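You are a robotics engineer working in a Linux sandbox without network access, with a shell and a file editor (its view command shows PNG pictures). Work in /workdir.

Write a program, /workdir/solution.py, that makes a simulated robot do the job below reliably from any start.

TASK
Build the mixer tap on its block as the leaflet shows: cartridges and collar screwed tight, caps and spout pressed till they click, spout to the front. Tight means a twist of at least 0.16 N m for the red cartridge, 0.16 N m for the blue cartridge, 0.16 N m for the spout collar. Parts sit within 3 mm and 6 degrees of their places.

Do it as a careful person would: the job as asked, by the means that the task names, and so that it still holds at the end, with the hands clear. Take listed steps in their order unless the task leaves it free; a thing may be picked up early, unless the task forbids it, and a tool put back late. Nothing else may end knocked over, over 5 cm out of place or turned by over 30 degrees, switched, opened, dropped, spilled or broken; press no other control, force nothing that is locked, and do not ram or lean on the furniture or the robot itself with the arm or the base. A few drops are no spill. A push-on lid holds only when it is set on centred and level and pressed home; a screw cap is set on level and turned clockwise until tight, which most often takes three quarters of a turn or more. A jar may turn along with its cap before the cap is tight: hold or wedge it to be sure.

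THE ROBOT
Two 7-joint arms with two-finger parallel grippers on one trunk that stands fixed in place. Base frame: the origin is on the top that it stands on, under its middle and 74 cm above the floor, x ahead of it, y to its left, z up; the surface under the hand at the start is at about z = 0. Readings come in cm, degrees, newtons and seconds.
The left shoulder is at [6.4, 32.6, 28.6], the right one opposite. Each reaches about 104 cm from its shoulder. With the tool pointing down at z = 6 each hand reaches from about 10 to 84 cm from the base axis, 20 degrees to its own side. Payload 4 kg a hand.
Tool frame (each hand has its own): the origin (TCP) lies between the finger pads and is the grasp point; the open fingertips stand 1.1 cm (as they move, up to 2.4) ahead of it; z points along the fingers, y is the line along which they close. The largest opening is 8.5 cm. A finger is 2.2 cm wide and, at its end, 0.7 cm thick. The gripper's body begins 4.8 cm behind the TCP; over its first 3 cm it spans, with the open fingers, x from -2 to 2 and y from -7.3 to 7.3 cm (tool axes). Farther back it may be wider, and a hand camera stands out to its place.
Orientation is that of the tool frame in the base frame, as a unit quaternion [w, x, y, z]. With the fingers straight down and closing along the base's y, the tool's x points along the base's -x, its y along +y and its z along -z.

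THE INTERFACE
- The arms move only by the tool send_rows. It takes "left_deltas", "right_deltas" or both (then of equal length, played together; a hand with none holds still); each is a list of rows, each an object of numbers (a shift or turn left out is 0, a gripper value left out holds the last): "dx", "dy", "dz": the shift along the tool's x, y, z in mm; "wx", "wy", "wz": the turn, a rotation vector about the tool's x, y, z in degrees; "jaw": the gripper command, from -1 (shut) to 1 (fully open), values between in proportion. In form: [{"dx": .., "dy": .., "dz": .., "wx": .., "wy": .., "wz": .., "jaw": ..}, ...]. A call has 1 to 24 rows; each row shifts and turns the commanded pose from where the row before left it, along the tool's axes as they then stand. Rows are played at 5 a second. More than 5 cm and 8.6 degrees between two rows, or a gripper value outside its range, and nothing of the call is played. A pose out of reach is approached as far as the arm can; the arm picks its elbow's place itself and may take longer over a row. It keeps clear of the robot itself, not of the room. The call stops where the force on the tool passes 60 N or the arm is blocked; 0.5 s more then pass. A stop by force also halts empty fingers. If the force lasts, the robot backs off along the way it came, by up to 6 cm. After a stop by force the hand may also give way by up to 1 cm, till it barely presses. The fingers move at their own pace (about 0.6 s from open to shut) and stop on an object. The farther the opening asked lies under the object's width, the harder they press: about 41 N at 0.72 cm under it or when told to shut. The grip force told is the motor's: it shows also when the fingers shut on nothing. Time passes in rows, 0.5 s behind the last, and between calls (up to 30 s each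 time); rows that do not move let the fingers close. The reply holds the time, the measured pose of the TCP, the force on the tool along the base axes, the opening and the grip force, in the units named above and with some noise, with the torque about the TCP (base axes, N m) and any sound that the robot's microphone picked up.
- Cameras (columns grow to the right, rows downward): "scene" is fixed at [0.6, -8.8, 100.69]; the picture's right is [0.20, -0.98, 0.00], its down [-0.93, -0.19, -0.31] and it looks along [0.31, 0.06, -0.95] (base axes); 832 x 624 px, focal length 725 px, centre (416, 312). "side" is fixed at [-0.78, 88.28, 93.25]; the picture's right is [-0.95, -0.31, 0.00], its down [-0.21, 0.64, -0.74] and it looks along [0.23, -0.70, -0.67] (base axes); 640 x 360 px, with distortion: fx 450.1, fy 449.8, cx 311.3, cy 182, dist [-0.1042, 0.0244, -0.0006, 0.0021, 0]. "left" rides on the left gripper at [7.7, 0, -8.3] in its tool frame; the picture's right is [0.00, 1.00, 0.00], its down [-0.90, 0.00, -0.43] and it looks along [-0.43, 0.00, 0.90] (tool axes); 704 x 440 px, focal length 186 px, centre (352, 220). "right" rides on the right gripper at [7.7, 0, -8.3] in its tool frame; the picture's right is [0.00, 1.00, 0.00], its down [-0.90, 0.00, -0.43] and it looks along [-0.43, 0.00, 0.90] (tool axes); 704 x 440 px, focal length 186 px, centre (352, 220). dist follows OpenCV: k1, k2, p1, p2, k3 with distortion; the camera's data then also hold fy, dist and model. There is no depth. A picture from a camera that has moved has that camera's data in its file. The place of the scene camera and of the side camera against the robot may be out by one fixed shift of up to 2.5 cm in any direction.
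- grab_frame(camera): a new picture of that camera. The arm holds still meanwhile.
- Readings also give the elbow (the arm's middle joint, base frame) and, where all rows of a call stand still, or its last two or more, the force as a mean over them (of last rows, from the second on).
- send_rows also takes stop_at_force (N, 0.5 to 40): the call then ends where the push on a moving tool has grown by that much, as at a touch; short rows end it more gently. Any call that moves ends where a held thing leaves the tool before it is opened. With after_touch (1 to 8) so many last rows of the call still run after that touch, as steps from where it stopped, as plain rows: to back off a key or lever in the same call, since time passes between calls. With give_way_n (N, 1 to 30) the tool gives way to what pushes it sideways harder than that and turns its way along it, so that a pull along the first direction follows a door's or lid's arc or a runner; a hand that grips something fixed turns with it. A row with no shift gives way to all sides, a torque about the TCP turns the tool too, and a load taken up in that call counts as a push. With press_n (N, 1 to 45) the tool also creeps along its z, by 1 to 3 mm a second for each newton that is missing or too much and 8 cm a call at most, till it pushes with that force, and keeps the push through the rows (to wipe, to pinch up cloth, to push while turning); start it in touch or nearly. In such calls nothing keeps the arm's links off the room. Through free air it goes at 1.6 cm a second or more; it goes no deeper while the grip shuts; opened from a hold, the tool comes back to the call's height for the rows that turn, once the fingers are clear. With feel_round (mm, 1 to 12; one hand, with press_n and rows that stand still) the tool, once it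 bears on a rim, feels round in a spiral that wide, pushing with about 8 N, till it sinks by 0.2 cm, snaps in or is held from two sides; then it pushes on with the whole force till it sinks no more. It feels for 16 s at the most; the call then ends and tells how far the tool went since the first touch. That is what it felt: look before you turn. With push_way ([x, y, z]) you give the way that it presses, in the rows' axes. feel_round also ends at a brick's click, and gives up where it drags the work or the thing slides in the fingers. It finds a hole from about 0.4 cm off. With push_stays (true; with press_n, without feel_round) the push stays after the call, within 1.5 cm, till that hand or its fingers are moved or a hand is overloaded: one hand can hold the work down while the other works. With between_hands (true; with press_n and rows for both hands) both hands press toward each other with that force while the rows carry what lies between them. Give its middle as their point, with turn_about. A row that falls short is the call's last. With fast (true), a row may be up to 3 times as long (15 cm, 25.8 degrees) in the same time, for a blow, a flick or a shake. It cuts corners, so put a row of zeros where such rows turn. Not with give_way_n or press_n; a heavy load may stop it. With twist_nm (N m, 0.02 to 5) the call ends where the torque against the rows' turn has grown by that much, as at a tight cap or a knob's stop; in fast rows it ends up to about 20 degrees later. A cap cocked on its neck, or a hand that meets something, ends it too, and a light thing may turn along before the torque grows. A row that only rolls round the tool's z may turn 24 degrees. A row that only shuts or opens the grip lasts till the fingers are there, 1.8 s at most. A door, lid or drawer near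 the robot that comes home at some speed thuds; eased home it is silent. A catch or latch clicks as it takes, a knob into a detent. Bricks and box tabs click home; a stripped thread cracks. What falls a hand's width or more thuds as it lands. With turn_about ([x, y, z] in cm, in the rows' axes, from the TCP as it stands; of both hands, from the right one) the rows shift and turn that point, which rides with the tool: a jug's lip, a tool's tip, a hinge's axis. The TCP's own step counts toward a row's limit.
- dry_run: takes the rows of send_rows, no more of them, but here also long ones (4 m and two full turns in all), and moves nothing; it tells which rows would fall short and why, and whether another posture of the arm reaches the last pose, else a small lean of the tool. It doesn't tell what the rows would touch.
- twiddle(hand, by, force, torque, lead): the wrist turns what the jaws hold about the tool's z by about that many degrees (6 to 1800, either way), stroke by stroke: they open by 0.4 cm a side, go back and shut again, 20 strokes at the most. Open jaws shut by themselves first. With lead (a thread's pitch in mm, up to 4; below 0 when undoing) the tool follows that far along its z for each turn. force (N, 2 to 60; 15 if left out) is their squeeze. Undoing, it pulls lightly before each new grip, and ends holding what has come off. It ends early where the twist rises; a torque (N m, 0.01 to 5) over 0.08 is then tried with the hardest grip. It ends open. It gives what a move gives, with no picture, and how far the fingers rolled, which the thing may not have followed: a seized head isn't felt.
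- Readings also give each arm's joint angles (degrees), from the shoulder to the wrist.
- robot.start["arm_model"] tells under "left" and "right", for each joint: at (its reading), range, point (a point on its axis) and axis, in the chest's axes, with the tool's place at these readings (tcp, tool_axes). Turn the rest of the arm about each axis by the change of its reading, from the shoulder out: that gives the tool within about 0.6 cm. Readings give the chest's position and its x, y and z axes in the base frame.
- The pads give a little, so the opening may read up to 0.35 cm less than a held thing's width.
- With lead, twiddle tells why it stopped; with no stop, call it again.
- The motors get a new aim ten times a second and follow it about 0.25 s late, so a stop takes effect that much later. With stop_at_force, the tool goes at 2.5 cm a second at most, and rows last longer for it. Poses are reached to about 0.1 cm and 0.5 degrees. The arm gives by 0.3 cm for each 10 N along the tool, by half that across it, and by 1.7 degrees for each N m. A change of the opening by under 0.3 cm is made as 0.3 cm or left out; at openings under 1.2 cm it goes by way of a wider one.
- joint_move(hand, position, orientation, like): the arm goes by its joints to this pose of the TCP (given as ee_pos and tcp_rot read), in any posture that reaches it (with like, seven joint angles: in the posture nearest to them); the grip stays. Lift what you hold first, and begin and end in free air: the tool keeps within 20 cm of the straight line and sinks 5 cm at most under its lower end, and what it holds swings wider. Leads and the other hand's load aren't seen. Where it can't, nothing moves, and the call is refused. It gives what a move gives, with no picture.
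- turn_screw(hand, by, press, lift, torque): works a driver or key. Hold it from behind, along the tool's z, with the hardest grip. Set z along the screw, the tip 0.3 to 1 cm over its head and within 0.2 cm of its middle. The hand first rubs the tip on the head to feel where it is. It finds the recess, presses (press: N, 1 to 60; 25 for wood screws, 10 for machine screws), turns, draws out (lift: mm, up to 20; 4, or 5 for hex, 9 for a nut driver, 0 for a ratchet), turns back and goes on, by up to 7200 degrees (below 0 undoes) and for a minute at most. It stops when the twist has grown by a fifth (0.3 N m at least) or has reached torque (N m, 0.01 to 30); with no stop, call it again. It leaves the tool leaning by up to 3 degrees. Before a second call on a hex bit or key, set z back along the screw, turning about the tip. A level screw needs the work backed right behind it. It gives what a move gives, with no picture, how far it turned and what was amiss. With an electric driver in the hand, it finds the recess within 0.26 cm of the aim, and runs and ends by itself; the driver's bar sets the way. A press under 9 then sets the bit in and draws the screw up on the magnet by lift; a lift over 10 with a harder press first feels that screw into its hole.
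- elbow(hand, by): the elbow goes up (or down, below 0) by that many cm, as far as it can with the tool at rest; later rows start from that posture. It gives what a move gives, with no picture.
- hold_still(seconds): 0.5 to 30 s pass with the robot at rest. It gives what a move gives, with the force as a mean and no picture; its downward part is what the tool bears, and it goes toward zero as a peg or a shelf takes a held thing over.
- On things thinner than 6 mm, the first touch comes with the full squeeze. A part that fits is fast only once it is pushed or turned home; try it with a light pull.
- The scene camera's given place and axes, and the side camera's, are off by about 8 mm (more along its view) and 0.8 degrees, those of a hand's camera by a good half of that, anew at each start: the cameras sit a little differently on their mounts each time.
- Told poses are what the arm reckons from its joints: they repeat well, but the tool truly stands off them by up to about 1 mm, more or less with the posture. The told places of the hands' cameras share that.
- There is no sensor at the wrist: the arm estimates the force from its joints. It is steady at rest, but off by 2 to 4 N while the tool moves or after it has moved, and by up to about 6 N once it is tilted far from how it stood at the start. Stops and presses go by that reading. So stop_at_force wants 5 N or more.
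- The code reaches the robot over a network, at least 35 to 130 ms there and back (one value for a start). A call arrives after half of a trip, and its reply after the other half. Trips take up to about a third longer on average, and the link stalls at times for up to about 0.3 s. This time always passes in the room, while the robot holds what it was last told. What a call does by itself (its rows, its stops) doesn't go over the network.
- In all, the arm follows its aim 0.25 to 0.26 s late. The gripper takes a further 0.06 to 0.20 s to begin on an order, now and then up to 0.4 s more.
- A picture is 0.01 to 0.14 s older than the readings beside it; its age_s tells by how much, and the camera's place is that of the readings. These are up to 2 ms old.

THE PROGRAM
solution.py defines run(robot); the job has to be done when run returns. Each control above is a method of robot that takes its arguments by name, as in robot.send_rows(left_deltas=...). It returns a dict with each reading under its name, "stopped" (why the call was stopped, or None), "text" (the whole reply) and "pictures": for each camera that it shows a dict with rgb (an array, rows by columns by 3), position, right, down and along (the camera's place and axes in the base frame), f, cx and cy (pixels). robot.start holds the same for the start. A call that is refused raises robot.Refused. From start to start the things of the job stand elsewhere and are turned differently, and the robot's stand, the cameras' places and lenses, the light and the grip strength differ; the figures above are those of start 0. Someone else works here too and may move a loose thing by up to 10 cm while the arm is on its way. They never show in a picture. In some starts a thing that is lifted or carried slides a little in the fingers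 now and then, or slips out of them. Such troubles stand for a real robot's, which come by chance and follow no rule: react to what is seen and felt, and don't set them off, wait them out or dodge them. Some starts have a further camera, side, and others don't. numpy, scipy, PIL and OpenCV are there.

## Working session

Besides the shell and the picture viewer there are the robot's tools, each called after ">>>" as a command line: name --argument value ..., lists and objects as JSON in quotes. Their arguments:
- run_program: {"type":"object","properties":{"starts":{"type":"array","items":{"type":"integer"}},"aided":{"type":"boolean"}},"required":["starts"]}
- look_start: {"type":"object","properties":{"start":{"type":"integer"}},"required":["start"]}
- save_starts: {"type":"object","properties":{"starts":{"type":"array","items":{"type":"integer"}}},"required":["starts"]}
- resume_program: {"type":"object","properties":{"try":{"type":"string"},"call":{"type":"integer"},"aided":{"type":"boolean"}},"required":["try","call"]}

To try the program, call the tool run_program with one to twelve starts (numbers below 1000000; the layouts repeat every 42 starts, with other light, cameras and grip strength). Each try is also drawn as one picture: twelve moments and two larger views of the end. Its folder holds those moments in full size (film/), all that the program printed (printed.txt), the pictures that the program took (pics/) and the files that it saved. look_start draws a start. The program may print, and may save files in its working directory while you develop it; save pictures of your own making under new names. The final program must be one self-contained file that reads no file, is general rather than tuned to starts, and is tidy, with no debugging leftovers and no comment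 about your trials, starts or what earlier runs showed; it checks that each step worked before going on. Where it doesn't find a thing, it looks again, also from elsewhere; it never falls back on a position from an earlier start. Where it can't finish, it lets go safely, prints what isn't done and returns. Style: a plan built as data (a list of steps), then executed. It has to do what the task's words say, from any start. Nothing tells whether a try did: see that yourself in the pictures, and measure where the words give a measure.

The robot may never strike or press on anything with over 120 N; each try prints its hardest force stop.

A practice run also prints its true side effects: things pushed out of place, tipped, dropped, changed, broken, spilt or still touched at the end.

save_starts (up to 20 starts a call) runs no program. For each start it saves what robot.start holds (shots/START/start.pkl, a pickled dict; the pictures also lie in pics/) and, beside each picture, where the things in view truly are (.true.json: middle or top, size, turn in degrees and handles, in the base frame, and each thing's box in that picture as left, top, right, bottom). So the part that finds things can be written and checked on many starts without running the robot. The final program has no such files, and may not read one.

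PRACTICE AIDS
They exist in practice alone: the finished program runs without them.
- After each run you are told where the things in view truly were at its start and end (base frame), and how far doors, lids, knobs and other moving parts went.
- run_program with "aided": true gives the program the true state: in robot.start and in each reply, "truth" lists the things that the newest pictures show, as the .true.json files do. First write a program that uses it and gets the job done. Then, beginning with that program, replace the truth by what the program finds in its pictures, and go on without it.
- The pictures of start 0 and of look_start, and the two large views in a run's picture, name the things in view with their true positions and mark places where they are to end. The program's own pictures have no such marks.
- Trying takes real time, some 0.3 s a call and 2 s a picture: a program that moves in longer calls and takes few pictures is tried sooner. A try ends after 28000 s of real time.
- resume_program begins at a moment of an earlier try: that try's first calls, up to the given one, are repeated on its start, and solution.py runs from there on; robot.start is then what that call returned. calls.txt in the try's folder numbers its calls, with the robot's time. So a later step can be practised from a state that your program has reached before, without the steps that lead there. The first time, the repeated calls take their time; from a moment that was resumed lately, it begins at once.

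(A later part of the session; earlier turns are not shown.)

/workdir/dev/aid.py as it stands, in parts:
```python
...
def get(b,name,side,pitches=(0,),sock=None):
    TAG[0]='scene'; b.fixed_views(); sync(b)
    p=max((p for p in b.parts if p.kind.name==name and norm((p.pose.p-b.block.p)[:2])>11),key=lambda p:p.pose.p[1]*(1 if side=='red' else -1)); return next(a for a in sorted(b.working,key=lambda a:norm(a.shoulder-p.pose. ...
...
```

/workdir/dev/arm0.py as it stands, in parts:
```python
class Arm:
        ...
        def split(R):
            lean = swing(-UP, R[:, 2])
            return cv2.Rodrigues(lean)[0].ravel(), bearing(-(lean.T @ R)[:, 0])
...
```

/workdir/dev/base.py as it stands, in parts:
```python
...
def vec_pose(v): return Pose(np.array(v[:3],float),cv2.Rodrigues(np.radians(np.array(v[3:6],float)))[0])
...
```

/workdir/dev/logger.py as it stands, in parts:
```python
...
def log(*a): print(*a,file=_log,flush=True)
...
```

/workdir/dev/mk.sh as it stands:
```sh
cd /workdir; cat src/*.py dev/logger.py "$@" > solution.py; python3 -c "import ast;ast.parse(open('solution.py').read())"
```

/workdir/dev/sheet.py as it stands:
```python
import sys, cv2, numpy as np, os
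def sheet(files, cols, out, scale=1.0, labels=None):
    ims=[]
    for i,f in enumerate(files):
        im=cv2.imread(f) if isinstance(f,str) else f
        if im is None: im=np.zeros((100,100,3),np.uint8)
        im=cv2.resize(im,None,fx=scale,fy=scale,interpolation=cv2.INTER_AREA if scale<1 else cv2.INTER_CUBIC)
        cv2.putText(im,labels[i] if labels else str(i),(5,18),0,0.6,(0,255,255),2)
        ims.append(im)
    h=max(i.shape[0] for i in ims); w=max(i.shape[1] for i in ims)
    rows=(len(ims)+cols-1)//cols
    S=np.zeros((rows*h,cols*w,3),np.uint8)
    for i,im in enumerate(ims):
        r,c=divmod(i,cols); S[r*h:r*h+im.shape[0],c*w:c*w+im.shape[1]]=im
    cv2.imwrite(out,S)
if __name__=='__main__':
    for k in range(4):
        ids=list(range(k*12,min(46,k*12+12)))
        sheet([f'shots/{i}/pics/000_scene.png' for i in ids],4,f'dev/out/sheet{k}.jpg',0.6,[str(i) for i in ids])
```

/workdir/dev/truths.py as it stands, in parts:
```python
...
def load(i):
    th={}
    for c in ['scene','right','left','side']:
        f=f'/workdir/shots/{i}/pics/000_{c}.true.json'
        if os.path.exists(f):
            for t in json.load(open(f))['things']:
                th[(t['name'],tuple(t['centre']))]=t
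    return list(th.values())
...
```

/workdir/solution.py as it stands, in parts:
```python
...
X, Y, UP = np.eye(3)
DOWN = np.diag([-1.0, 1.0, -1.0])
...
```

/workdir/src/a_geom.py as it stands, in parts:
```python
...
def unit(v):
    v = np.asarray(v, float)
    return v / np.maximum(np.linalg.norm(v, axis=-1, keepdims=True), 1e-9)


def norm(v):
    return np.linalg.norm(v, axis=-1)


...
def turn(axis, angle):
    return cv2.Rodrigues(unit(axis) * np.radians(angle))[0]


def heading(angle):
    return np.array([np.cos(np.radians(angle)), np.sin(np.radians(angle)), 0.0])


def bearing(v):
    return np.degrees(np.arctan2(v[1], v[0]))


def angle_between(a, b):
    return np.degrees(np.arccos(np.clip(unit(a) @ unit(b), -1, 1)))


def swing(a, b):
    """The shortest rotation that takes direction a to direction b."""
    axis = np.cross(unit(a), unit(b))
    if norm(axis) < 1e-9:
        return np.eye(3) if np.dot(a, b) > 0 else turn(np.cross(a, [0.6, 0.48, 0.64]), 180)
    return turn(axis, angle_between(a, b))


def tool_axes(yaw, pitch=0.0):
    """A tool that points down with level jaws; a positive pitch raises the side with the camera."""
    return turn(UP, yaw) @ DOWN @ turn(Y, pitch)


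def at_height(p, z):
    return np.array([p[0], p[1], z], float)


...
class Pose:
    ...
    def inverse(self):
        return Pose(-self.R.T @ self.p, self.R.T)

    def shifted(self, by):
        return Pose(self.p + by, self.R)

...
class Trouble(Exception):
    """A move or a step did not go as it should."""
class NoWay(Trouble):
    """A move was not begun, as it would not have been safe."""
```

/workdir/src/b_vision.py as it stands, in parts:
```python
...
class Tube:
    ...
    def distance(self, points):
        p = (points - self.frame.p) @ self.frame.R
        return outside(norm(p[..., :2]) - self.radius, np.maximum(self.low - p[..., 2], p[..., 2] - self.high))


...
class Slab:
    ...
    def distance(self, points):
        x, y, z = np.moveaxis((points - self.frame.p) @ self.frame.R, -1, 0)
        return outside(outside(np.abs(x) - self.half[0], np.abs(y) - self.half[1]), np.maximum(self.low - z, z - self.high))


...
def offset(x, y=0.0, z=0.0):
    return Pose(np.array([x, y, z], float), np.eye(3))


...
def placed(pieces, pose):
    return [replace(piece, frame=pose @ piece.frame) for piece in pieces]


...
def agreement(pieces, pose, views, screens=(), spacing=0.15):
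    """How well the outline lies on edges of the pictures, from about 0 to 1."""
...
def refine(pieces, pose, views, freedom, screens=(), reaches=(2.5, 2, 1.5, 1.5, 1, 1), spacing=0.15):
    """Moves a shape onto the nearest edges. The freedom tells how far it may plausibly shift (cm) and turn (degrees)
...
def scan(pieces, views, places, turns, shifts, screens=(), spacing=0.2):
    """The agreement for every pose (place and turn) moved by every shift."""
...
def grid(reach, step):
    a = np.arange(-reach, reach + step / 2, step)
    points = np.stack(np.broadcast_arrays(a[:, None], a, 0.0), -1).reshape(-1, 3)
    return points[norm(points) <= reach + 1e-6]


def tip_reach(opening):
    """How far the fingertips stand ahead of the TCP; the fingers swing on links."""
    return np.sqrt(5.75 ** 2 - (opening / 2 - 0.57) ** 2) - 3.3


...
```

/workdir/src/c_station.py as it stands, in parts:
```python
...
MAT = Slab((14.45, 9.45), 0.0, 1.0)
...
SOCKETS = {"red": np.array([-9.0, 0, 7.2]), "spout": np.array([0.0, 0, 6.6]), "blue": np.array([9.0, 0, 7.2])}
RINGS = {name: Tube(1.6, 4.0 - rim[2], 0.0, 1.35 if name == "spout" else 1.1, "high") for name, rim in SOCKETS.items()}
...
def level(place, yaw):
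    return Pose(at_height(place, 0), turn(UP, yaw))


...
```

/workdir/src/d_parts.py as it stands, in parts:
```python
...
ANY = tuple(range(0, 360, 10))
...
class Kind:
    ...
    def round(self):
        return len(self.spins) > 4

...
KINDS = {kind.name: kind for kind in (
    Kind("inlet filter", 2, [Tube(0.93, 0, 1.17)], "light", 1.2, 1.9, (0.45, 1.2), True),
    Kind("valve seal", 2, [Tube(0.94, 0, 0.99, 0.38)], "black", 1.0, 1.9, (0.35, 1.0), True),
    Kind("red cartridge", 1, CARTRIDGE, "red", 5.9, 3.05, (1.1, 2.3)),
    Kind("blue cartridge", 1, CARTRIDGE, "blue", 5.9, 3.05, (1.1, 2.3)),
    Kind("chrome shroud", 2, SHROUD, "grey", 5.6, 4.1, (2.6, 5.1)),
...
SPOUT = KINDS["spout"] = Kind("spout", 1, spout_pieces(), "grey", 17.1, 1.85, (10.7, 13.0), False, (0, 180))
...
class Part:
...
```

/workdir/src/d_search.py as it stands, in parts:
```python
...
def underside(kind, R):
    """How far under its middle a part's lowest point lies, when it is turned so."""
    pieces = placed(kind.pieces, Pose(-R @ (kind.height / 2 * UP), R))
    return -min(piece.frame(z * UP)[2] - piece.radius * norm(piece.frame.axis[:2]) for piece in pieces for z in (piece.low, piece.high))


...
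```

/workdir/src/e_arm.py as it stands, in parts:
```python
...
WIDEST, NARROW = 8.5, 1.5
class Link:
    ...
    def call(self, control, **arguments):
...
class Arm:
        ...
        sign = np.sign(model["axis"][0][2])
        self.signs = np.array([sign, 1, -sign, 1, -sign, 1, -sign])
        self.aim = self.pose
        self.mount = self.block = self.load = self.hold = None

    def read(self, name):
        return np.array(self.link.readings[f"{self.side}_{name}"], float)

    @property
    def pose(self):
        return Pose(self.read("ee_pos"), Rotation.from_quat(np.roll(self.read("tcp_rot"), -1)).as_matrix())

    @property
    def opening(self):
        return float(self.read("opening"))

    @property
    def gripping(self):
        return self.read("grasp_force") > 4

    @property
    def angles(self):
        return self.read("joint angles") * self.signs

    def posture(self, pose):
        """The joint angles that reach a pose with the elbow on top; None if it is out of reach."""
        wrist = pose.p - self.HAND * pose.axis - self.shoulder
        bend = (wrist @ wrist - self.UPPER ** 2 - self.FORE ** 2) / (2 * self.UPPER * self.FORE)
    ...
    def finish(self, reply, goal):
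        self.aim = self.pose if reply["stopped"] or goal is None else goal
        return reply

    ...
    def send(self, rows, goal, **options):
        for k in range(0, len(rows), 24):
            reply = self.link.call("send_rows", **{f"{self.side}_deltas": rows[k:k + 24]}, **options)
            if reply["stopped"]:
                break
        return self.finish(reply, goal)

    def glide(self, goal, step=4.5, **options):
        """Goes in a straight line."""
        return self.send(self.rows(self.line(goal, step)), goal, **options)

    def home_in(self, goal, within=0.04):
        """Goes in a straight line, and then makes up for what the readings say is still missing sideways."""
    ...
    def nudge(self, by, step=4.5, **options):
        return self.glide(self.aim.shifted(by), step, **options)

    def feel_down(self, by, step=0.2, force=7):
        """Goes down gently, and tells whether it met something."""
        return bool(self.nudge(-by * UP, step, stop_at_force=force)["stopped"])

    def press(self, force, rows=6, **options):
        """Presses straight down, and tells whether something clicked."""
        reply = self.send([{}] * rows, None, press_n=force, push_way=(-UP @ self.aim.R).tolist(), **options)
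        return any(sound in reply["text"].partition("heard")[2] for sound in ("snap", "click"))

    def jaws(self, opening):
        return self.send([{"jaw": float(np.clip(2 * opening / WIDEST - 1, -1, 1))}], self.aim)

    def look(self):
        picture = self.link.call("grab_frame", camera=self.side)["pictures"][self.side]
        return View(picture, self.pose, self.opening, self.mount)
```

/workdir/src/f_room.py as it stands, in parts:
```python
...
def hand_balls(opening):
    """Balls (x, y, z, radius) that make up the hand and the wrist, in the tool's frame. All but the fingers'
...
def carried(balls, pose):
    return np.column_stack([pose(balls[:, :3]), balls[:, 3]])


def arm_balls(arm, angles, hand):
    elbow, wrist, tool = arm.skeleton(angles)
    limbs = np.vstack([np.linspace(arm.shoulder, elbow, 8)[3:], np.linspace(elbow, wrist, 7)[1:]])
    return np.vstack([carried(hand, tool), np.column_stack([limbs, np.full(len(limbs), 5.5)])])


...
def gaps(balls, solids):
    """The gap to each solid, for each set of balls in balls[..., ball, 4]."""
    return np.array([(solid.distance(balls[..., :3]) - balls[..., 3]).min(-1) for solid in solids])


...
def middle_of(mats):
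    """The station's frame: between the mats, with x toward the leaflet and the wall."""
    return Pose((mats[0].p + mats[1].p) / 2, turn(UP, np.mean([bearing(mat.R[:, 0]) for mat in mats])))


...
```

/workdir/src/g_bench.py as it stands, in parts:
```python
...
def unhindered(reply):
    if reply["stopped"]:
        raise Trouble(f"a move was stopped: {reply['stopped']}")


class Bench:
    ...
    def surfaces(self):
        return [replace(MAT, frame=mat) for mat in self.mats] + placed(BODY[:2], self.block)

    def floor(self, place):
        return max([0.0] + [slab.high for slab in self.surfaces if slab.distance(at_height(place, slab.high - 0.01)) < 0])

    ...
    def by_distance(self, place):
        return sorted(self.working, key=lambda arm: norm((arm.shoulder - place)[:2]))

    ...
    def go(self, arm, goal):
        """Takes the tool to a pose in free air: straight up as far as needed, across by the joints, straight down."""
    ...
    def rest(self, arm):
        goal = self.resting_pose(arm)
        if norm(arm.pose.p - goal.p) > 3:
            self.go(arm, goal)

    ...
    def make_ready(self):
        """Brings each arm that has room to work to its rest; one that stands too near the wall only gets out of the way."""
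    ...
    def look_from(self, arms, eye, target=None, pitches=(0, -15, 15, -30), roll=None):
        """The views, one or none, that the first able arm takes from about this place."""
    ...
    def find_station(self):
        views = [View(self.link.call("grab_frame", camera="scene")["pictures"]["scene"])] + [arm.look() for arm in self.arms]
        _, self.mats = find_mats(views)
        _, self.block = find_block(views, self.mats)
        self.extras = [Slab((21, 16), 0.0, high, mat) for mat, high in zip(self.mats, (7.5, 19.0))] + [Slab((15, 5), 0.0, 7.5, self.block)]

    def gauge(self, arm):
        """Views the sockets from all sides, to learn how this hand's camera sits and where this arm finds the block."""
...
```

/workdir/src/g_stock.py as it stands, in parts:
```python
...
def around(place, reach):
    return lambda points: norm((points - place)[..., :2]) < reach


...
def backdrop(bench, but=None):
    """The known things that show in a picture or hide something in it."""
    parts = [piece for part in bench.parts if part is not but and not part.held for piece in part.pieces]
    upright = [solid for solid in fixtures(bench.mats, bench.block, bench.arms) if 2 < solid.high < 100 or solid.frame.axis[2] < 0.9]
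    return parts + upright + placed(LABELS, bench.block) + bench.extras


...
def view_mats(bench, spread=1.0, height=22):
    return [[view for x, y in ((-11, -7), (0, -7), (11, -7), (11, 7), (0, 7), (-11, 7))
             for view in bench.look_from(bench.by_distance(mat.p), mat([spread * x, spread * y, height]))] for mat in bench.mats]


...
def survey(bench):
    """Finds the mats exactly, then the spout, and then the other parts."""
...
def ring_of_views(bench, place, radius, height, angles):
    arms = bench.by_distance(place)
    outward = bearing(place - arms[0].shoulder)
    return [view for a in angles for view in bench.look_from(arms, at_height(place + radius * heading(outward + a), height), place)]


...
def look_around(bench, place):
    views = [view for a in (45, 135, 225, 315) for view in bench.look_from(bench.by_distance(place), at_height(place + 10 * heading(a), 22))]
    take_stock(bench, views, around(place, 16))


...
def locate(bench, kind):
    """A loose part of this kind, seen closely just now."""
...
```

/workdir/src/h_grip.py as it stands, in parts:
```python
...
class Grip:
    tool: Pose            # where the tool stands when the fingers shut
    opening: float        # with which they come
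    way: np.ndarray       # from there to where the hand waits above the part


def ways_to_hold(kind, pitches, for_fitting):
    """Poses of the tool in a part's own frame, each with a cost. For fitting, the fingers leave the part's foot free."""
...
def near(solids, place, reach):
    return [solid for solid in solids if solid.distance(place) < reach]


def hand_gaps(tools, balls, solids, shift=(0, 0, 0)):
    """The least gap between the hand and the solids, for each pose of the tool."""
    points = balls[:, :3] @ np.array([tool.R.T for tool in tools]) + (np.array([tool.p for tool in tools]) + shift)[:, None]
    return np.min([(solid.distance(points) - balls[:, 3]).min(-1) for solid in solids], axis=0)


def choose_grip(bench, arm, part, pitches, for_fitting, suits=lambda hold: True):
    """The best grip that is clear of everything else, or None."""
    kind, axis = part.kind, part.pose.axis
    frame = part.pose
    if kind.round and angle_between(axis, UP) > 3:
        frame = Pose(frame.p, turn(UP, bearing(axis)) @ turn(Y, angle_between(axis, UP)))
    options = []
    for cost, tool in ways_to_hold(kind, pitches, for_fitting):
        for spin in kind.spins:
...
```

```bash
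cd /workdir; python3 - <<'E'
s=open('src/h_grip.py').read()
i=s.index('def choose_grip')
s=s[:i]+'''def grip_options(part, pitches, for_fitting):
    """Poses of the tool on a part, the cheapest first. Those that hold it alike share a number."""
    kind, axis, frames = part.kind, part.pose.axis, [part.pose]
    if kind.round and part.tilt > 3:
        frames = [Pose(part.pose.p, turn(UP, bearing(axis)) @ turn(Y, part.tilt))]
    if kind.reversible and part.tilt > 60:
        frames.append(frames[0] @ Pose(kind.height * UP, turn(X, 180)))
    options = []
    for number, (cost, tool) in enumerate(ways_to_hold(kind, pitches, for_fitting)):
        for frame, spin in itertools.product(frames, kind.spins):
            hold = (level((0, 0), spin) @ tool).inverse()
            pose = frame @ hold.inverse()
            if abs(pose.R[2, 1]) < 0.55 and pose.axis[2] < -0.25:
                options.append((cost + 1 + pose.axis[2] + 3 * abs(pose.R[2, 1]), pose, hold, (number, 0 if kind.round else spin)))
    return sorted(options, key=lambda option: option[0])


def choose_grip(bench, arm, part, pitches, for_fitting, suits):
    """The best grip that is clear of everything else and gives a hold that suits, or None."""
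    kind, options, verdicts = part.kind, grip_options(part, pitches, for_fitting), {}
    solids = bench.solids(arm, but=part)
    ground = [replace(solid, half=np.add(solid.half, 0.08)) for solid in solids if is_ground(solid)]
    others = near([solid for solid in solids if not is_ground(solid)], part.middle, 30)
    best, clear_by = (np.inf, None), max(3.5, kind.height - kind.band[0] + 1.8)
    for start in range(0, len(options), 360):
        costs, tools, holds, numbers = zip(*options[start:start + 360])
        if costs[0] > best[0]:
            break
        postures = [arm.posture(tool) if verdicts.get(number, True) else None for tool, number in zip(tools, numbers)]
        able = np.array([angles is not None for angles in postures]) & (hand_gaps(tools, hand_balls(kind.width), ground) > 0.12)
        for margin, slanted in itertools.product((1.3, 0.7), (False, True)):
            ways = clear_by * np.array([-tool.axis if slanted else UP for tool in tools])
            balls = hand_balls(kind.width + margin)
            keep, room = np.flatnonzero(able & (hand_gaps(tools, balls, ground) > 0.12)), np.full(len(tools), np.inf)
            for shifts in (0 * ways, 0.3 * ways, 0.6 * ways, ways, ways + 4 * UP, ways + 9 * UP):
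                if len(keep):
                    room[keep] = np.minimum(room[keep], hand_gaps([tools[k] for k in keep], balls, others, shifts[keep]))
                    keep = keep[room[keep] > 0.15]
            for k in keep:
                roll = postures[k][6]
                cost = costs[k] + 1.3 - margin + 0.05 * slanted + 1.5 * max(0, 1 - room[k]) + abs(roll) / 400 + abs(roll - arm.angles[6]) / 1000
                if cost < best[0] and numbers[k] not in verdicts:
                    verdicts[numbers[k]] = bool(suits(holds[k]))
                if (cost < best[0] and verdicts[numbers[k]] and all(arm.posture(tools[k].shifted(ways[k] + rise * UP)) is not None for rise in (0, 10))
                        and gaps(arm_balls(arm, postures[k], balls[:9]), solids).min() > 0.3):
                    best = cost, Grip(arm, tools[k], holds[k], kind.width + margin, ways[k], cost)
    return best[1]
'''
s=s.replace('''    tool: Pose            # where the tool stands when the fingers shut
''','''    arm: Arm
    tool: Pose            # where the tool stands when the fingers shut
    hold: Pose            # the part's pose in the tool's frame
''').replace('''waits above the part
''','''waits above the part
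    cost: float
''').replace('''def hand_gaps''','''def is_ground(solid):
    return isinstance(solid, Slab) and solid.high <= MAT.high and solid.frame.axis[2] > 0.99


def hand_gaps''')
open('src/h_grip.py','w').write(s)
E
cat > src/i_handle.py <<'E'


# ----------------------------------------------------------------------------------------------
# Taking parts up and setting them down
# ----------------------------------------------------------------------------------------------

def take(bench, part, grip):
    arm, kind = grip.arm, part.kind
    bench.go(arm, grip.tool.shifted(grip.way))
    arm.jaws(grip.opening)
    if kind is not SPOUT:
        shift, clear = sighted(kind, part.pose, arm.look(), near(backdrop(bench, but=part), part.middle, 12))
        if clear < 0.15 or norm(shift) > 0.35:
            raise Trouble(f"the {kind.name} is not where it was seen")
        grip.tool, part.pose = grip.tool.shifted(0.5 * shift), part.pose.shifted(0.5 * shift)
    if arm.glide(grip.tool, 0.5, stop_at_force=8)["stopped"]:
        raise Trouble(f"the fingers met something beside the {kind.name}")
    arm.jaws(kind.width - kind.squeeze)
    if not arm.gripping or abs(arm.opening - kind.width) > 0.4:
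        arm.jaws(grip.opening)
        raise Trouble(f"the fingers did not shut on the {kind.name}")
    arm.load, part.held = part, True
    arm.hold = grip.hold.shifted((arm.pose.inverse()(grip.tool.p)) * [1, 0, 1])
    unhindered(arm.nudge(max(norm(grip.way), 4.5) * unit(grip.way if kind is not SPOUT else UP), 1.0))
    if not arm.gripping:
        raise Trouble(f"the {kind.name} has slipped")


def sighted(kind, pose, view, screens):
    """By how much a view shows a part shifted on the level, and how clearly it shows it there."""
    shifts = grid(0.7, 0.07)
    shift = shifts[scan(kind.pieces, [view], pose.p[None], pose.R[None], shifts, screens, 0.15)[0].argmax()]
    found = refine(kind.pieces, pose.shifted(shift), [view], (0.2, 0.2, 0, 0, 0, 0), screens, (1.5, 1, 1))
    return found.p - pose.p, agreement(kind.pieces, found, [view], screens)


def let_go(arm, pose):
    """Opens the fingers a little and draws them up and off the part, which ends in this pose."""
    part = arm.load
    arm.aim = arm.pose
    arm.jaws(part.kind.width + 0.8)
    arm.load, part.held, part.pose = None, False, pose
    unhindered(arm.nudge(max(4.0, part.kind.height - part.kind.band[0] + 2.0) * UP, 1.5))
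    arm.jaws(NARROW)
    return part


def spare_places(bench, takers, but=None):
    """Free places from which one of these arms can take a part straight from above, the best first."""
    station = middle_of(bench.mats)
    half = norm(bench.mats[0].p - station.p) + MAT.half[1]
    places = station([[x, y, 0] for x in np.arange(-24, 14, 2.0) for y in np.arange(-half, half, 2.0)])
    room = np.min([solid.distance(places + 1.5 * UP) for solid in bench.solids(but=but) if not is_ground(solid)]
                  + [norm(places - blot) - 2 for blot in bench.blots], axis=0)
    edge = np.min([np.abs(replace(slab, low=-50, high=50).distance(places)) for slab in bench.surfaces[:2]], axis=0)
    reach = np.min([np.abs(norm((places - arm.shoulder)[:, :2]) - 45) for arm in takers], axis=0)
    order = np.argsort(reach / 8 - np.minimum(room, 9))
    return [at_height(places[k], bench.floor(places[k])) for k in order if room[k] > 5 and edge[k] > 3.2 and reach[k] < 19]


def landing(bench, arm, part, hold, places):
    """The pose of the tool in which a part so held is set down to stand at one of the places, or None."""
    kind, solids = part.kind, bench.solids(arm, but=part)
    upright = np.degrees(np.arctan2(hold.axis[0], -hold.axis[2]))
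    balls = hand_balls(kind.width + 0.8)
    for lean in range(0, kind.lean + 1, 10):
        pitch = upright - np.clip(upright, -lean, lean)
        turns = [tool_axes(yaw, pitch) for yaw in range(0, 360, 20)]
        rise = underside(kind, turns[0] @ hold.R) + 0.05
        tools = [Pose(rise * UP - R @ hold(kind.height / 2 * UP), R) for R in turns]
        if (carried(balls, tools[0]) @ [0, 0, 1, -1]).min() < 0.1 or abs(pitch) > 72:
            continue
        for place in places[:60:3]:
            room = np.min([hand_gaps(tools, balls, [solid for solid in near(solids, place, 40) if not is_ground(solid)], place + z * UP) for z in (0, 4, 9)], axis=0)
            for k in np.argsort(-np.minimum(room, 4), kind="stable"):
                tool = tools[k].shifted(place)
                postures = [arm.posture(tool.shifted(z * UP)) for z in (0, 6, 14)]
                if (room[k] > 1.5 and all(angles is not None for angles in postures) and hand_gaps([tool], balls, solids)[0] > 0.05
                        and gaps(arm_balls(arm, postures[0], balls[:9]), solids).min() > 0.3):
                    return tool


def set_down(bench, arm, takers):
    """Stands the part in the hand on a spare place."""
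    part = arm.load
    tool = landing(bench, arm, part, arm.hold, spare_places(bench, takers))
    if tool is None:
        raise NoWay(f"there is no place for the {part.kind.name}")
    bench.go(arm, tool.shifted(2.0 * UP))
    arm.feel_down(2.05, 0.3, 6)
    pose = tool @ arm.hold
    middle = pose(part.kind.height / 2 * UP)
    let_go(arm, Pose(at_height(middle, bench.floor(middle)), swing(pose.axis, UP) @ pose.R))
    part.merit = max(part.merit, 2 * SURE)


def best_grip(bench, part, pitches, for_fitting, suits):
    """A grip by the nearest arm that has a good one."""
    grips = []
    for arm in bench.by_distance(part.middle):
        grips += filter(None, [choose_grip(bench, arm, part, pitches, for_fitting, lambda hold: suits(arm, hold))])
        if grips and grips[-1].cost < 1.8:
            break
    return min(grips, key=lambda grip: grip.cost, default=None)


def rearrange(bench, part, takers):
    """Stands a part that lies or stands badly on a spare place; if that can't be done, moves a neighbour away."""
    places = spare_places(bench, takers, part)
    for each in sorted(bench.loose, key=lambda other: norm(other.middle - part.middle))[:4]:
        pitches = range(-40, 41, 10) if each.tilt < 20 else range(-50, 91, 10)
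        grip = each.kind is not SPOUT and best_grip(bench, each, pitches, False, lambda arm, hold: landing(bench, arm, each, hold, places))
        if grip:
            take(bench, each, grip)
            return set_down(bench, grip.arm, takers)
    raise Trouble(f"there is no way to take the {part.kind.name}")


def fetch(bench, step):
    """Returns the arm that has taken the step's part so that it can fit it."""
    straight = next(ways_to_hold(step.kind, (0,), True))[1].inverse()
    takers = [arm for arm in bench.working if seats(bench, arm, step, straight)] or bench.working
    for _ in range(6):
        part = locate(bench, step.kind)
        grip = part.tilt < 3 and best_grip(bench, part, step.pitches, True, lambda arm, hold: seats(bench, arm, step, hold))
        if grip:
            take(bench, part, grip)
            return grip.arm
        rearrange(bench, part, takers)
    raise Trouble(f"the {step.kind.name} can't be taken as it has to be")
E
cat > src/j_fit.py <<'E'


# ----------------------------------------------------------------------------------------------
# Fitting parts
# ----------------------------------------------------------------------------------------------

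LEAD, TIGHT = 1.5, 0.35     # the threads' pitch in mm, and the twist in N m that they are given


@dataclass
class Step:
    part: str
    socket: str
    fit: callable
    enter: float          # the height of the part's foot as it first meets what it goes into or onto
    home: float           # and when it is in place
    spins: tuple = ANY    # the turns against the block in which it may end
    pitches: tuple = (0,)

    @property
    def kind(self):
        return KINDS[self.part]

    def place(self, arm, spin, z):
        return arm.block @ Pose(at_height(SOCKETS[self.socket], z), turn(UP, spin))

    def deepest(self, hold):
        """How low the part's foot can be brought before the fingertips would meet the socket's rim."""
        tips = hold.inverse()([[x, 0, tip_reach(self.kind.width)] for x in (-1.1, 1.1)])[:, 2].min()
        return max(self.home, SOCKETS[self.socket][2] + 0.1 - tips) if self.kind.width < 3.4 else self.home


def seats(bench, arm, step, hold):
    """The turns in which the arm has room to fit a part so held. For a thread: the turns of a whole stroke, in order."""
    low, balls, rim = step.deepest(hold), hand_balls(step.kind.width + 2), arm.block(SOCKETS[step.socket])
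    solids = [solid for solid in bench.solids(arm) if isinstance(solid, Slab) or not around(rim, 3)(solid.frame.p)]
    tools = [step.place(arm, spin, low) @ hold.inverse() for spin in step.spins]
    found = []
    for spin, tool, room in zip(step.spins, tools, hand_gaps(tools, balls, near(solids, rim, 40))):
        angles = arm.posture(tool)
        if (room > 0.3 and angles is not None and arm.posture(tool.shifted((step.enter - low + 7) * UP)) is not None
                and gaps(arm_balls(arm, angles, balls[:9]), solids).min() > 1):
            found.append((angles[6], spin, room))
    if step.fit is not screw_on:
        return [spin for roll, spin, room in sorted(found, key=lambda seat: abs(seat[0] - arm.angles[6]) / 90 + abs(seat[0]) / 120 - min(seat[2], 2))]
    found.sort()
    strokes = [found[k:k + count] for count in range(16, 5, -1) for k in range(len(found) - count + 1)
               if found[k + count - 1][0] - found[k][0] < 10 * count - 5]
    return [spin for _, spin, _ in min(strokes, key=lambda stroke: abs(stroke[0][0] + stroke[-1][0]) - 400 * len(stroke), default=[])]


def check_hold(arm, view):
    """Finds how the part truly sits between the fingers."""
    kind, pose, (x, y, z) = arm.load.kind, view.tool @ arm.hold, view.tool.R.T
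    shifts = np.outer(np.arange(-1.2, 1.21, 0.04), x)
    shift = shifts[scan(kind.pieces, [view], pose.p[None], pose.R[None], shifts, spacing=0.15)[0].argmax()]
    found = refine(kind.pieces, pose.shifted(shift), [view], [[*0.15 * x, 0, 0, 0], [*0.03 * y, 0, 0, 0], [0, 0, 0, *y]])
    if norm(found.p - pose.p) > 0.25:
        raise Trouble(f"the {kind.name} has slid in the fingers")
    arm.hold = Pose(view.tool.inverse()(found.p), arm.hold.R)


def check_socket(bench, arm, step, view):
    """Follows the block, which may have crept under the work on it."""
    rim = offset(*arm.block(SOCKETS[step.socket]))
    stack = [part for part in bench.parts if part.fitted and around(rim.p, 1)(part.pose.p) and part.pose(part.kind.height * UP)[2] > rim.p[2] + 0.3]
    if not stack:
        screens = placed(arm.load.kind.pieces, view.tool @ arm.hold)
        found = refine([RINGS[step.socket]], rim, [view], (0.2, 0.2, 0, 0, 0, 0), screens, spacing=0.1)
        arm.block = arm.block.shifted(found.p - rim.p)


def line_up(bench, arm, step):
    """Brings the part to just over its place, and returns the turns that suit it."""
    spins = seats(bench, arm, step, arm.hold)
    if not spins:
        raise NoWay(f"there is no room to fit the {step.part}")
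    bench.go(arm, step.place(arm, spins[0], step.enter + 3) @ arm.hold.inverse())
    view = arm.look()
    check_hold(arm, view)
    check_socket(bench, arm, step, view)
    unhindered(arm.glide(step.place(arm, spins[0], step.enter + 1.0) @ arm.hold.inverse(), 1.0))
    unhindered(arm.home_in(step.place(arm, spins[0], step.enter + 0.35) @ arm.hold.inverse()))
    return spins


def foot(arm):
    return (arm.pose @ arm.hold).p[2]


def lower_to(arm, z, slack, step=0.2):
    """Lowers the part till its foot is within the slack of this height; feels for the way where it is held up."""
    arm.feel_down(foot(arm) - z, step)
    if foot(arm) > z + slack:
        arm.press(8, 2, feel_round=3)
        arm.feel_down(max(foot(arm) - z, 0.05), step)
    if foot(arm) > z + slack:
        raise Trouble(f"the {arm.load.kind.name} does not go into its place")


def leave(arm, step, spin):
    let_go(arm, step.place(arm, spin, step.home)).fitted = True


def press_top(bench, arm, step, top, force):
    """Presses on the fitted part with the fingertips; returns how far above the given height they end, and whether it clicked."""
    arm.jaws(1.2)
    rim = arm.block(SOCKETS[step.socket])
    tip = tip_reach(1.2) * arm.aim.axis
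    unhindered(arm.glide(Pose(at_height(rim, top + 2) + tip_reach(1.2) * UP, swing(arm.aim.axis, -UP) @ arm.aim.R), 2.0))
    arm.feel_down(2.4, 0.3)
    clicked = arm.press(force)
    excess = arm.pose.p[2] - tip_reach(1.2) - top
    unhindered(arm.nudge(4 * UP, 2.0))
    arm.jaws(NARROW)
    return excess, clicked


def drop_in(bench, arm, step):
    spin = line_up(bench, arm, step)[0]
    low = step.deepest(arm.hold)
    lower_to(arm, low, 0.15)
    arm.home_in(step.place(arm, spin, low) @ arm.hold.inverse())
    leave(arm, step, spin)
    bench.look_from([arm], arm.block(SOCKETS[step.socket]) + 11 * UP, pitches=(0, -15, -30))


def press_in(bench, arm, step):
    spin = line_up(bench, arm, step)[0]
    low = step.deepest(arm.hold)
    lower_to(arm, low, 0.6)
    leave(arm, step, spin)
    press_top(bench, arm, step, SOCKETS[step.socket][2], 40)


def slip_on(bench, arm, step):
    spin = line_up(bench, arm, step)[0]
    lower_to(arm, step.home - 0.05, 0.3, 0.3)
    leave(arm, step, spin)
    press_top(bench, arm, step, step.home + step.kind.height, 10)


def click_on(bench, arm, step):
    spin = line_up(bench, arm, step)[0]
    arm.feel_down(foot(arm) - step.home + 0.1)
    for force in (10, 20):
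        arm.press(force)
    leave(arm, step, spin)
    press_top(bench, arm, step, step.home + step.kind.height, 40)


def click_in(bench, arm, step):
    spin = line_up(bench, arm, step)[0]
    lower_to(arm, step.home, 1.4, 0.3)
    for force in (15, 25, 35, 45):
        if arm.press(force):
            break
    leave(arm, step, spin)


def screw_on(bench, arm, step):
    spins = line_up(bench, arm, step)
    lower_to(arm, step.home, 0.65)
    start, stroke = arm.aim, 10 * (len(spins) - 1)
    for count in range(1800 // stroke):
        reply = arm.finish(arm.link.call("twiddle", hand=arm.side, by=stroke, torque=TIGHT, lead=LEAD), None)
        if "torque asked" in reply["text"]:
            break
        arm.roll(-stroke)
        arm.glide(Pose(at_height(start.p, arm.aim.p[2]), start.R))
    leave(arm, step, 0)
    press_top(bench, arm, step, step.home + max(piece.high for piece in step.kind.pieces if piece.radius > 1), 8)
E
cat > src/k_plan.py <<'E'


# ----------------------------------------------------------------------------------------------
# The plan
# ----------------------------------------------------------------------------------------------

SQUARE, FRONT, LEANING = (0, 90, 180, 270), (-90,), (0, 10, -10, 20, -20)
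PLAN = [
    Step("inlet filter", "red", drop_in, 7.2, 4.0, pitches=LEANING),
    Step("inlet filter", "blue", drop_in, 7.2, 4.0, pitches=LEANING),
    Step("valve seal", "red", drop_in, 7.2, 5.2, pitches=LEANING),
    Step("valve seal", "blue", drop_in, 7.2, 5.2, pitches=LEANING),
    Step("red cartridge", "red", screw_on, 7.2, 6.35),
    Step("blue cartridge", "blue", screw_on, 7.2, 6.35),
    Step("chrome shroud", "red", slip_on, 12.2, 4.0),
    Step("chrome shroud", "blue", slip_on, 12.2, 4.0),
    Step("cross handle", "red", slip_on, 12.2, 9.6, SQUARE),
    Step("cross handle", "blue", slip_on, 12.2, 9.6, SQUARE),
    Step("red index cap", "red", click_on, 12.2, 11.4),
    Step("blue index cap", "blue", click_on, 12.2, 11.4),
    Step("spout seal", "spout", drop_in, 6.6, 4.0, pitches=LEANING),
    Step("spout bush", "spout", press_in, 6.6, 5.0),
    Step("spout collar", "spout", screw_on, 6.6, 5.2),
    Step("spout", "spout", click_in, 7.1, 4.0, FRONT),
]


def free_hands(bench):
    """After a mishap: sets down what is still held, and looks for what has been lost."""
    for arm in bench.working:
        arm.aim = arm.pose
        part, place = arm.load, arm.pose.p
        if part and arm.gripping:
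            unhindered(arm.nudge(max(15 - place[2], 3) * UP, 1.5))
            set_down(bench, arm, bench.working)
        elif part or arm.opening > NARROW + 0.3:
            arm.load = None
            arm.nudge(max(14 - place[2], 1) * UP, 1.5)
            arm.jaws(NARROW)
            if part:
                bench.parts.remove(part)
                look_around(bench, place)


def carry_out(bench, step):
    for tries_left in reversed(range(8)):
        try:
            free_hands(bench)
            return step.fit(bench, fetch(bench, step), step)
        except Trouble as trouble:
            print(f"{step.part}, {step.socket} socket: {trouble}")
            if not tries_left:
                raise


def run(robot):
    bench, to_do = Bench(robot), list(PLAN)
    try:
        bench.find_station()
        bench.make_ready()
        for arm in bench.working:
            bench.gauge(arm)
        survey(bench)
        while to_do:
            carry_out(bench, to_do[0])
            to_do.pop(0)
    except Trouble as trouble:
        print(f"Stopped: {trouble}. Not done:", "; ".join(f"{step.part} ({step.socket} socket)" for step in to_do))
        with suppress(Trouble):
            free_hands(bench)
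    for arm in bench.working:
        with suppress(Trouble):
            bench.rest(arm)
E
python3 - <<'E'
def sub(f,a,b):
    s=open(f).read(); assert a in s,(f,a); open(f,'w').write(s.replace(a,b,1))
sub('src/e_arm.py','''    def feel_down''','''    def roll(self, by):
        count = int(np.ceil(abs(by) / 13))
        return self.send([{"wz": by / count}] * count, self.aim @ level((0, 0), by))

    def feel_down''')
sub('src/d_parts.py','''    @property
    def radius(self):''','''    @property
    def squeeze(self):
        """By how much the opening asked lies under its width."""
        return 0.4 if "seal" in self.name else 0.8

    @property
    def lean(self):
        """From how far off upright it falls back onto its foot."""
        return 0 if self.height > 2 else 30 if self.reversible and self.round else 10

    @property
    def radius(self):''')
E
cat > dev/spy.py <<'E'

# ---- development only: logs against the truth ----
def _truth(): return next((v['truth'] for v in reversed(VIEWS) if v['truth']),None) or []
def _tnear(name,p,r=2.5):
    for v in reversed(VIEWS[-8:]):
        c=[t for t in v['truth'] or [] if (t['name']==name or name=='spout' and 'swan' in t['name']) and norm((np.array(t['centre'])-p)[:2])<r]
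        if c: return min(c,key=lambda t:norm(np.array(t['centre'])-p))
def _ts(t): return t and f"{t['centre']} tilt {t['tilt']} yaw {t['yaw']} z {t['foot_top_z']}"
def _wrap(name,before=None,after=None):
    f=globals()[name]
    def g(*a,**k):
        old=TAG[0]; x=before and before(*a,**k); t=time.process_time()
        try: r=f(*a,**k)
        except Trouble as e:
            if not hasattr(e,'logged'): log('TROUBLE in',name,':',e); e.logged=1
            raise
        finally: TAG[0]=old
        if after: after(r,x,time.process_time()-t,*a,**k)
        return r
    globals()[name]=g
def _tag(s): TAG[0]=s
def _stock(r,x,dt,bench,views,region,*a):
    T={}
    for v in VIEWS[-len(views):]:
        for t in v['truth'] or []:
            if t['name'] in KINDS: T[t['name'],tuple(np.round(np.array(t['centre'])/2))]=t
    P=[p for p in bench.loose if region(p.middle) and p.kind is not SPOUT]; out=[]
    for t in T.values():
        c=[p for p in P if p.kind.name==t['name'] and norm(p.middle-t['centre'])<1.2]
        if c:
            p=c[0]; P.remove(p); e=norm(p.middle-t['centre']); tt=min(t['tilt'],180-t['tilt']) if p.kind.reversible else t['tilt']
            out.append(f"{t['name'].split()[-1][:3]}{'*'*(t['tilt']>3)}{p.merit:.1f}"+(f" OFF(e{e:.2f} tilt {p.tilt:.0f}/{tt})" if e>.22 or abs(p.tilt-tt)>6 else ''))
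        elif region(np.array(t['centre'])) and not any(q.fitted and q.kind.name==t['name'] and norm(q.middle-t['centre'])<2 for q in bench.parts): out.append(f"MISS({t['name']} t{t['tilt']})")
    log('stock',VIEWS[-1]['n'],f'{dt:.0f}s',*out,*[f'EXTRA({p.kind.name} {p.merit:.1f} {p.middle.round(0)})' for p in P if T],'blots',len(bench.blots))
    pickle.dump(dict(mats=[(m.p,m.R) for m in bench.mats],block=(bench.block.p,bench.block.R),mounts={a.side:(a.mount.p,a.mount.R) for a in bench.working},spout=(bench.extras[0].frame.p,bench.extras[0].frame.R)),open('info.pkl','wb'))
_wrap('take_stock',None,_stock)
_wrap('survey',lambda b:_tag('survey'),lambda r,x,dt,b:log('SURVEYED spout',b.parts[0].pose.p,round(b.parts[0].merit,2),round(bearing(b.parts[0].pose.R[:,0])-bearing(b.mats[1].R[:,0])),f'{dt:.0f}s'))
_wrap('inspect',lambda b,p:_tag(f'inspect {p[0]:.1f} {p[1]:.1f}'))
_wrap('look_around',lambda b,p:(_tag(f'around {p[0]:.1f} {p[1]:.1f}'),log('LOOK AROUND',p)))
_wrap('view_mats',lambda b,*a:(_tag('survey'),a and log('RESURVEY',a)))
_wrap('carry_out',lambda b,s:log('STEP',s.part,s.socket,'t',LINK[0].readings['t'],'cpu',round(time.process_time())))
_wrap('take',lambda b,p,g:(_tag('take '+p.kind.name),log('take',p.kind.name,g.arm.side,p.middle,'tilt',round(p.tilt),'tool',round(angle_between(g.tool.axis,-UP)),'hold',g.hold.p,'cost',round(g.cost,1),'| true',_ts(_tnear(p.kind.name,p.middle)))))
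_wrap('sighted',None,lambda r,x,dt,k,*a:log('  sighted',r[0][:2],round(r[1],2)))
_wrap('rearrange',lambda b,p,t:log('REARRANGE',p.kind.name))
_wrap('set_down',lambda b,a,t:log('SET DOWN',a.load.kind.name))
_wrap('line_up',lambda b,a,s:_tag('over '+s.part),lambda r,x,dt,b,a,s:log('  lined up; spins',len(r)))
def _hold0(a,v):
    t=_tnear(a.load.kind.name,(v.tool@a.hold)(a.load.kind.height/2*UP),7)
    return a.hold,t and (v.tool.inverse()(t['centre'])-a.hold(a.load.kind.height/2*UP),t['tilt'])
_wrap('check_hold',lambda a,v:(_hold0(a,v),log('  true in hand',_hold0(a,v)[1]))[0],lambda r,x,dt,a,v:log('  in hand',a.hold.p-x[0].p,'agree',round(agreement(a.load.kind.pieces,v.tool@a.hold,[v]),2)))
_wrap('check_socket',lambda b,a,s,v:a.block.p,lambda r,x,dt,b,a,s,v:norm(a.block.p-x)>.04 and log('  socket',(a.block.p-x)[:2]))
_wrap('lower_to',None,lambda r,x,dt,a,*k:log('  lowered to',round(foot(a),2),'asked',round(k[0],2)))
_wrap('press_top',None,lambda r,x,dt,*a:log('  pressed top',round(r[0],2),r[1]))
def _after_fit(r,x,dt,b,a,s):
    TAG[0]='after '+s.part; a.look(); log('  FITTED',s.part,_ts(_tnear(s.part,a.block(SOCKETS[s.socket]),7 if s.part=='spout' else 2.5)),'socket',a.block(SOCKETS[s.socket])[:2])
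for _f in {s.fit.__name__ for s in PLAN}: _wrap(_f,lambda b,a,s:_tag('fit '+s.part),_after_fit)
for _s in PLAN: _s.fit=globals()[_s.fit.__name__]
for _f in ('fetch','locate','free_hands'): _wrap(_f)
_run=run
def run(robot):
    json.dump(robot.start.get('truth'),open('truth.json','w'))
    try: _run(robot)
    except BaseException:
        import traceback; log('CRASH',traceback.format_exc()); raise
    log('END t',LINK[0].readings['t'],'cpu',round(time.process_time()))
E
cat > dev/s.sh <<'E'
# summary of a run's log: lines without a call number, plus stops and sounds
cd /workdir; for r in "$@"; do echo "== $r"; grep -v "^[0-9]* pic" runs/$r/log.txt | grep "^[^0-9]\|heard\|REFUSED" | cut -c1-${W:-260}; done
E
sh dev/mk.sh dev/spy.py; grep -n "heard" runs/021_start2/log.txt | head -3 | cut -c1-300;  grep -n "twidd" runs/021_start2/log.txt | head -3 | cut -c1-500
```

```text
272:210 r send_ {'press_n': 30} t 497.2 [30.29, -19.26, 16.94] F [-3.2, -0.1, 18.8] Tz -0.03 o 1.79 27  heard: snap
224:173 l twidd {'by': 1500, 'torque': 0.3, 'lead': 1.5} t 324.4 [30.34, -19.62, 9.17] F [-1.4, 0.6, 0.0] Tz 0.07 o 6.07 0  fingers rolled: 960.0 strokes: 6
227:175 l twidd {'by': 1500, 'torque': 0.3, 'lead': 1.5} t 383.8 [30.22, -19.62, 9.21] F [-0.4, -1.9, -2.3] Tz 0.1 o 6.07 0  fingers rolled: 710.0 strokes: 5
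230:177 l twidd {'by': 1500, 'torque': 0.3, 'lead': 1.5} t 443.6 [30.23, -19.62, 9.18] F [-1.3, 0.7, -0.6] Tz 0.04 o 6.07 0  fingers rolled: 720.0 strokes: 5
```

```bash
cd /workdir; cat > dev/offline.py <<'E'
exec(open('/workdir/dev/base.py').read())
class Fake:
    class Refused(Exception): pass
    def __init__(s,i): s.start=pickle.load(open(f'/workdir/shots/{i}/start.pkl','rb')); s.r=dict(s.start,stopped=None,text='torque asked'); s.n=0
    def grab_frame(s,camera): return {'pictures':s.start['pictures']}
    def joint_move(s,hand,position,orientation,like):
        s.r=dict(s.r); s.r[hand+'_ee_pos']=position; s.r[hand+'_tcp_rot']=orientation; s.r[hand+'_joint angles']=like; s.n+=1; return s.r
    def twiddle(s,**k): return s.r
    def send_rows(s,**k):
        h='left' if 'left_deltas' in k else 'right'; arm=B.arms[h=='right']; P=arm.pose; s.r=dict(s.r); s.n+=1
        for r in k[h+'_deltas']:
            P=P@vec_pose([r.get(a,0)/(10 if a[0]=='d' else 1) for a in ('dx','dy','dz','wx','wy','wz')])
            if 'jaw' in r:
                o=(r['jaw']+1)*4.25; w=W[0]; g=w is not None and o<w; s.r[h+'_opening']=w if g else o; s.r[h+'_grasp_force']=25*g
                if not g and arm.load: W[0]=None
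        q=arm.posture(P)
        if q is None and norm(P.p-arm.pose.p)>.01: NOTES.append(f'row unreachable {h} {P.p.round(0)}')
        s.r[h+'_ee_pos']=P.p; s.r[h+'_tcp_rot']=np.roll(Rotation.from_matrix(P.R).as_quat(),1)
        if q is not None and any('jaw' not in r for r in k[h+'_deltas']): s.r[h+'_joint angles']=q*arm.signs
        return s.r
W=[None]; NOTES=[]
def truth_for(i):
    T=[]
    for f in sorted(glob.glob(f'/workdir/shots/{i}/pics/*.true.json')):
        d=json.load(open(f)); d=d if isinstance(d,list) else d.get('things',d.get('truth'))
        T+=[t for t in d if not any(u['name']==t['name'] and u['centre']==t['centre'] for u in T)]
    return T
def sighted(*a): W[0]=a[0].width; return np.zeros(3),1
check_hold=check_socket=lambda *a:None
def locate(b,kind):
    c=[p for p in b.loose if p.kind is kind]
    if not c: raise KeyError
    p=c[0]
    if kind is SPOUT: W[0]=kind.width
    n=len(ring_of_views(b,at_height(p.middle,2),6.5,16.5,(-100,0,100))) if kind is not SPOUT else len(ring_of_views(b,p.pose(9*UP),9,26,(-100,0,100)))
    if n<3: NOTES.append(f'{kind.name}: {n} views')
    return p
_re=rearrange
def rearrange(b,p,t): RE.append(p.kind.name.split()[-1][:3]+'*'*(p.tilt>3)); return _re(b,p,t)
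def trial(i):
    global B,RE; RE=[]; NOTES.clear(); t0=time.time(); T=truth_for(i); f=Fake(i); B=b=Bench(f); W[0]=None
    b.find_station()
    try: b.make_ready()
    except Trouble as e: print(i,'READY',e); return
    for a in b.arms: a.look=lambda:None
    t=[t for t in T if t['name']=='mixer body'][0]; b.block=level(t['centre'],t['yaw'])
    for a in b.working: a.block=b.block
    n=[len(v) for v in view_mats(b)]
    if n!=[6,6]: NOTES.append(f'survey {n}')
    sp=b.mats[1]@Pose(np.array(HOLDER_PLACE),turn(UP,180)); b.parts=[Part(SPOUT,sp)]; b.extras=placed([HOLDER],sp); rng=np.random.default_rng(i)
    for t in T:
        if t['name'] in KINDS:
            k=KINDS[t['name']]; tl=t['tilt'] if 3<t['tilt']<170 else 0; R=turn(heading(rng.uniform(0,360)),tl)@turn(UP,t['yaw']); c=np.array(t['centre'])
            c=at_height(c,max(c[2],b.floor(c)+underside(k,R))); b.parts.append(Part(k,Pose(c-R[:,2]*k.height/2,R),2))
    for s in PLAN:
        try: s.fit(b,fetch(b,s),s)
        except KeyError: pass
        except Trouble as e:
            NOTES.append(f'FAIL {s.part}/{s.socket}: {e}'); W[0]=None
            for a in b.arms:
                if a.load: b.parts.remove(a.load); a.load=None
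                a.nudge(5*UP) if a in b.working else 0
    print(i,len(b.working),f'{time.time()-t0:.0f}s',f.n,' '.join(RE),*dict.fromkeys(NOTES),sep=' | ',flush=True)
if __name__=='__main__':
    for i in sys.argv[1:]: trial(int(i))
E
timeout 550 python3 dev/offline.py 0 5 2>&1 | tail -20
```

```text
Traceback (most recent call last):
  File "/workdir/dev/offline.py", line 65, in <module>
    for i in sys.argv[1:]: trial(int(i))
                           ~~~~~^^^^^^^^
  File "/workdir/dev/offline.py", line 56, in trial
    try: s.fit(b,fetch(b,s),s)
                 ~~~~~^^^^^
  File "/workdir/src/i_handle.py", line 129, in fetch
    rearrange(bench, part, takers)
    ~~~~~~~~~^^^^^^^^^^^^^^^^^^^^^
  File "/workdir/dev/offline.py", line 39, in rearrange
    def rearrange(b,p,t): RE.append(p.kind.name.split()[-1][:3]+'*'*(p.tilt>3)); return _re(b,p,t)
                                                                ~~~^^~~~~~~~~~
TypeError: can't multiply sequence by non-int of type 'numpy.bool'
```

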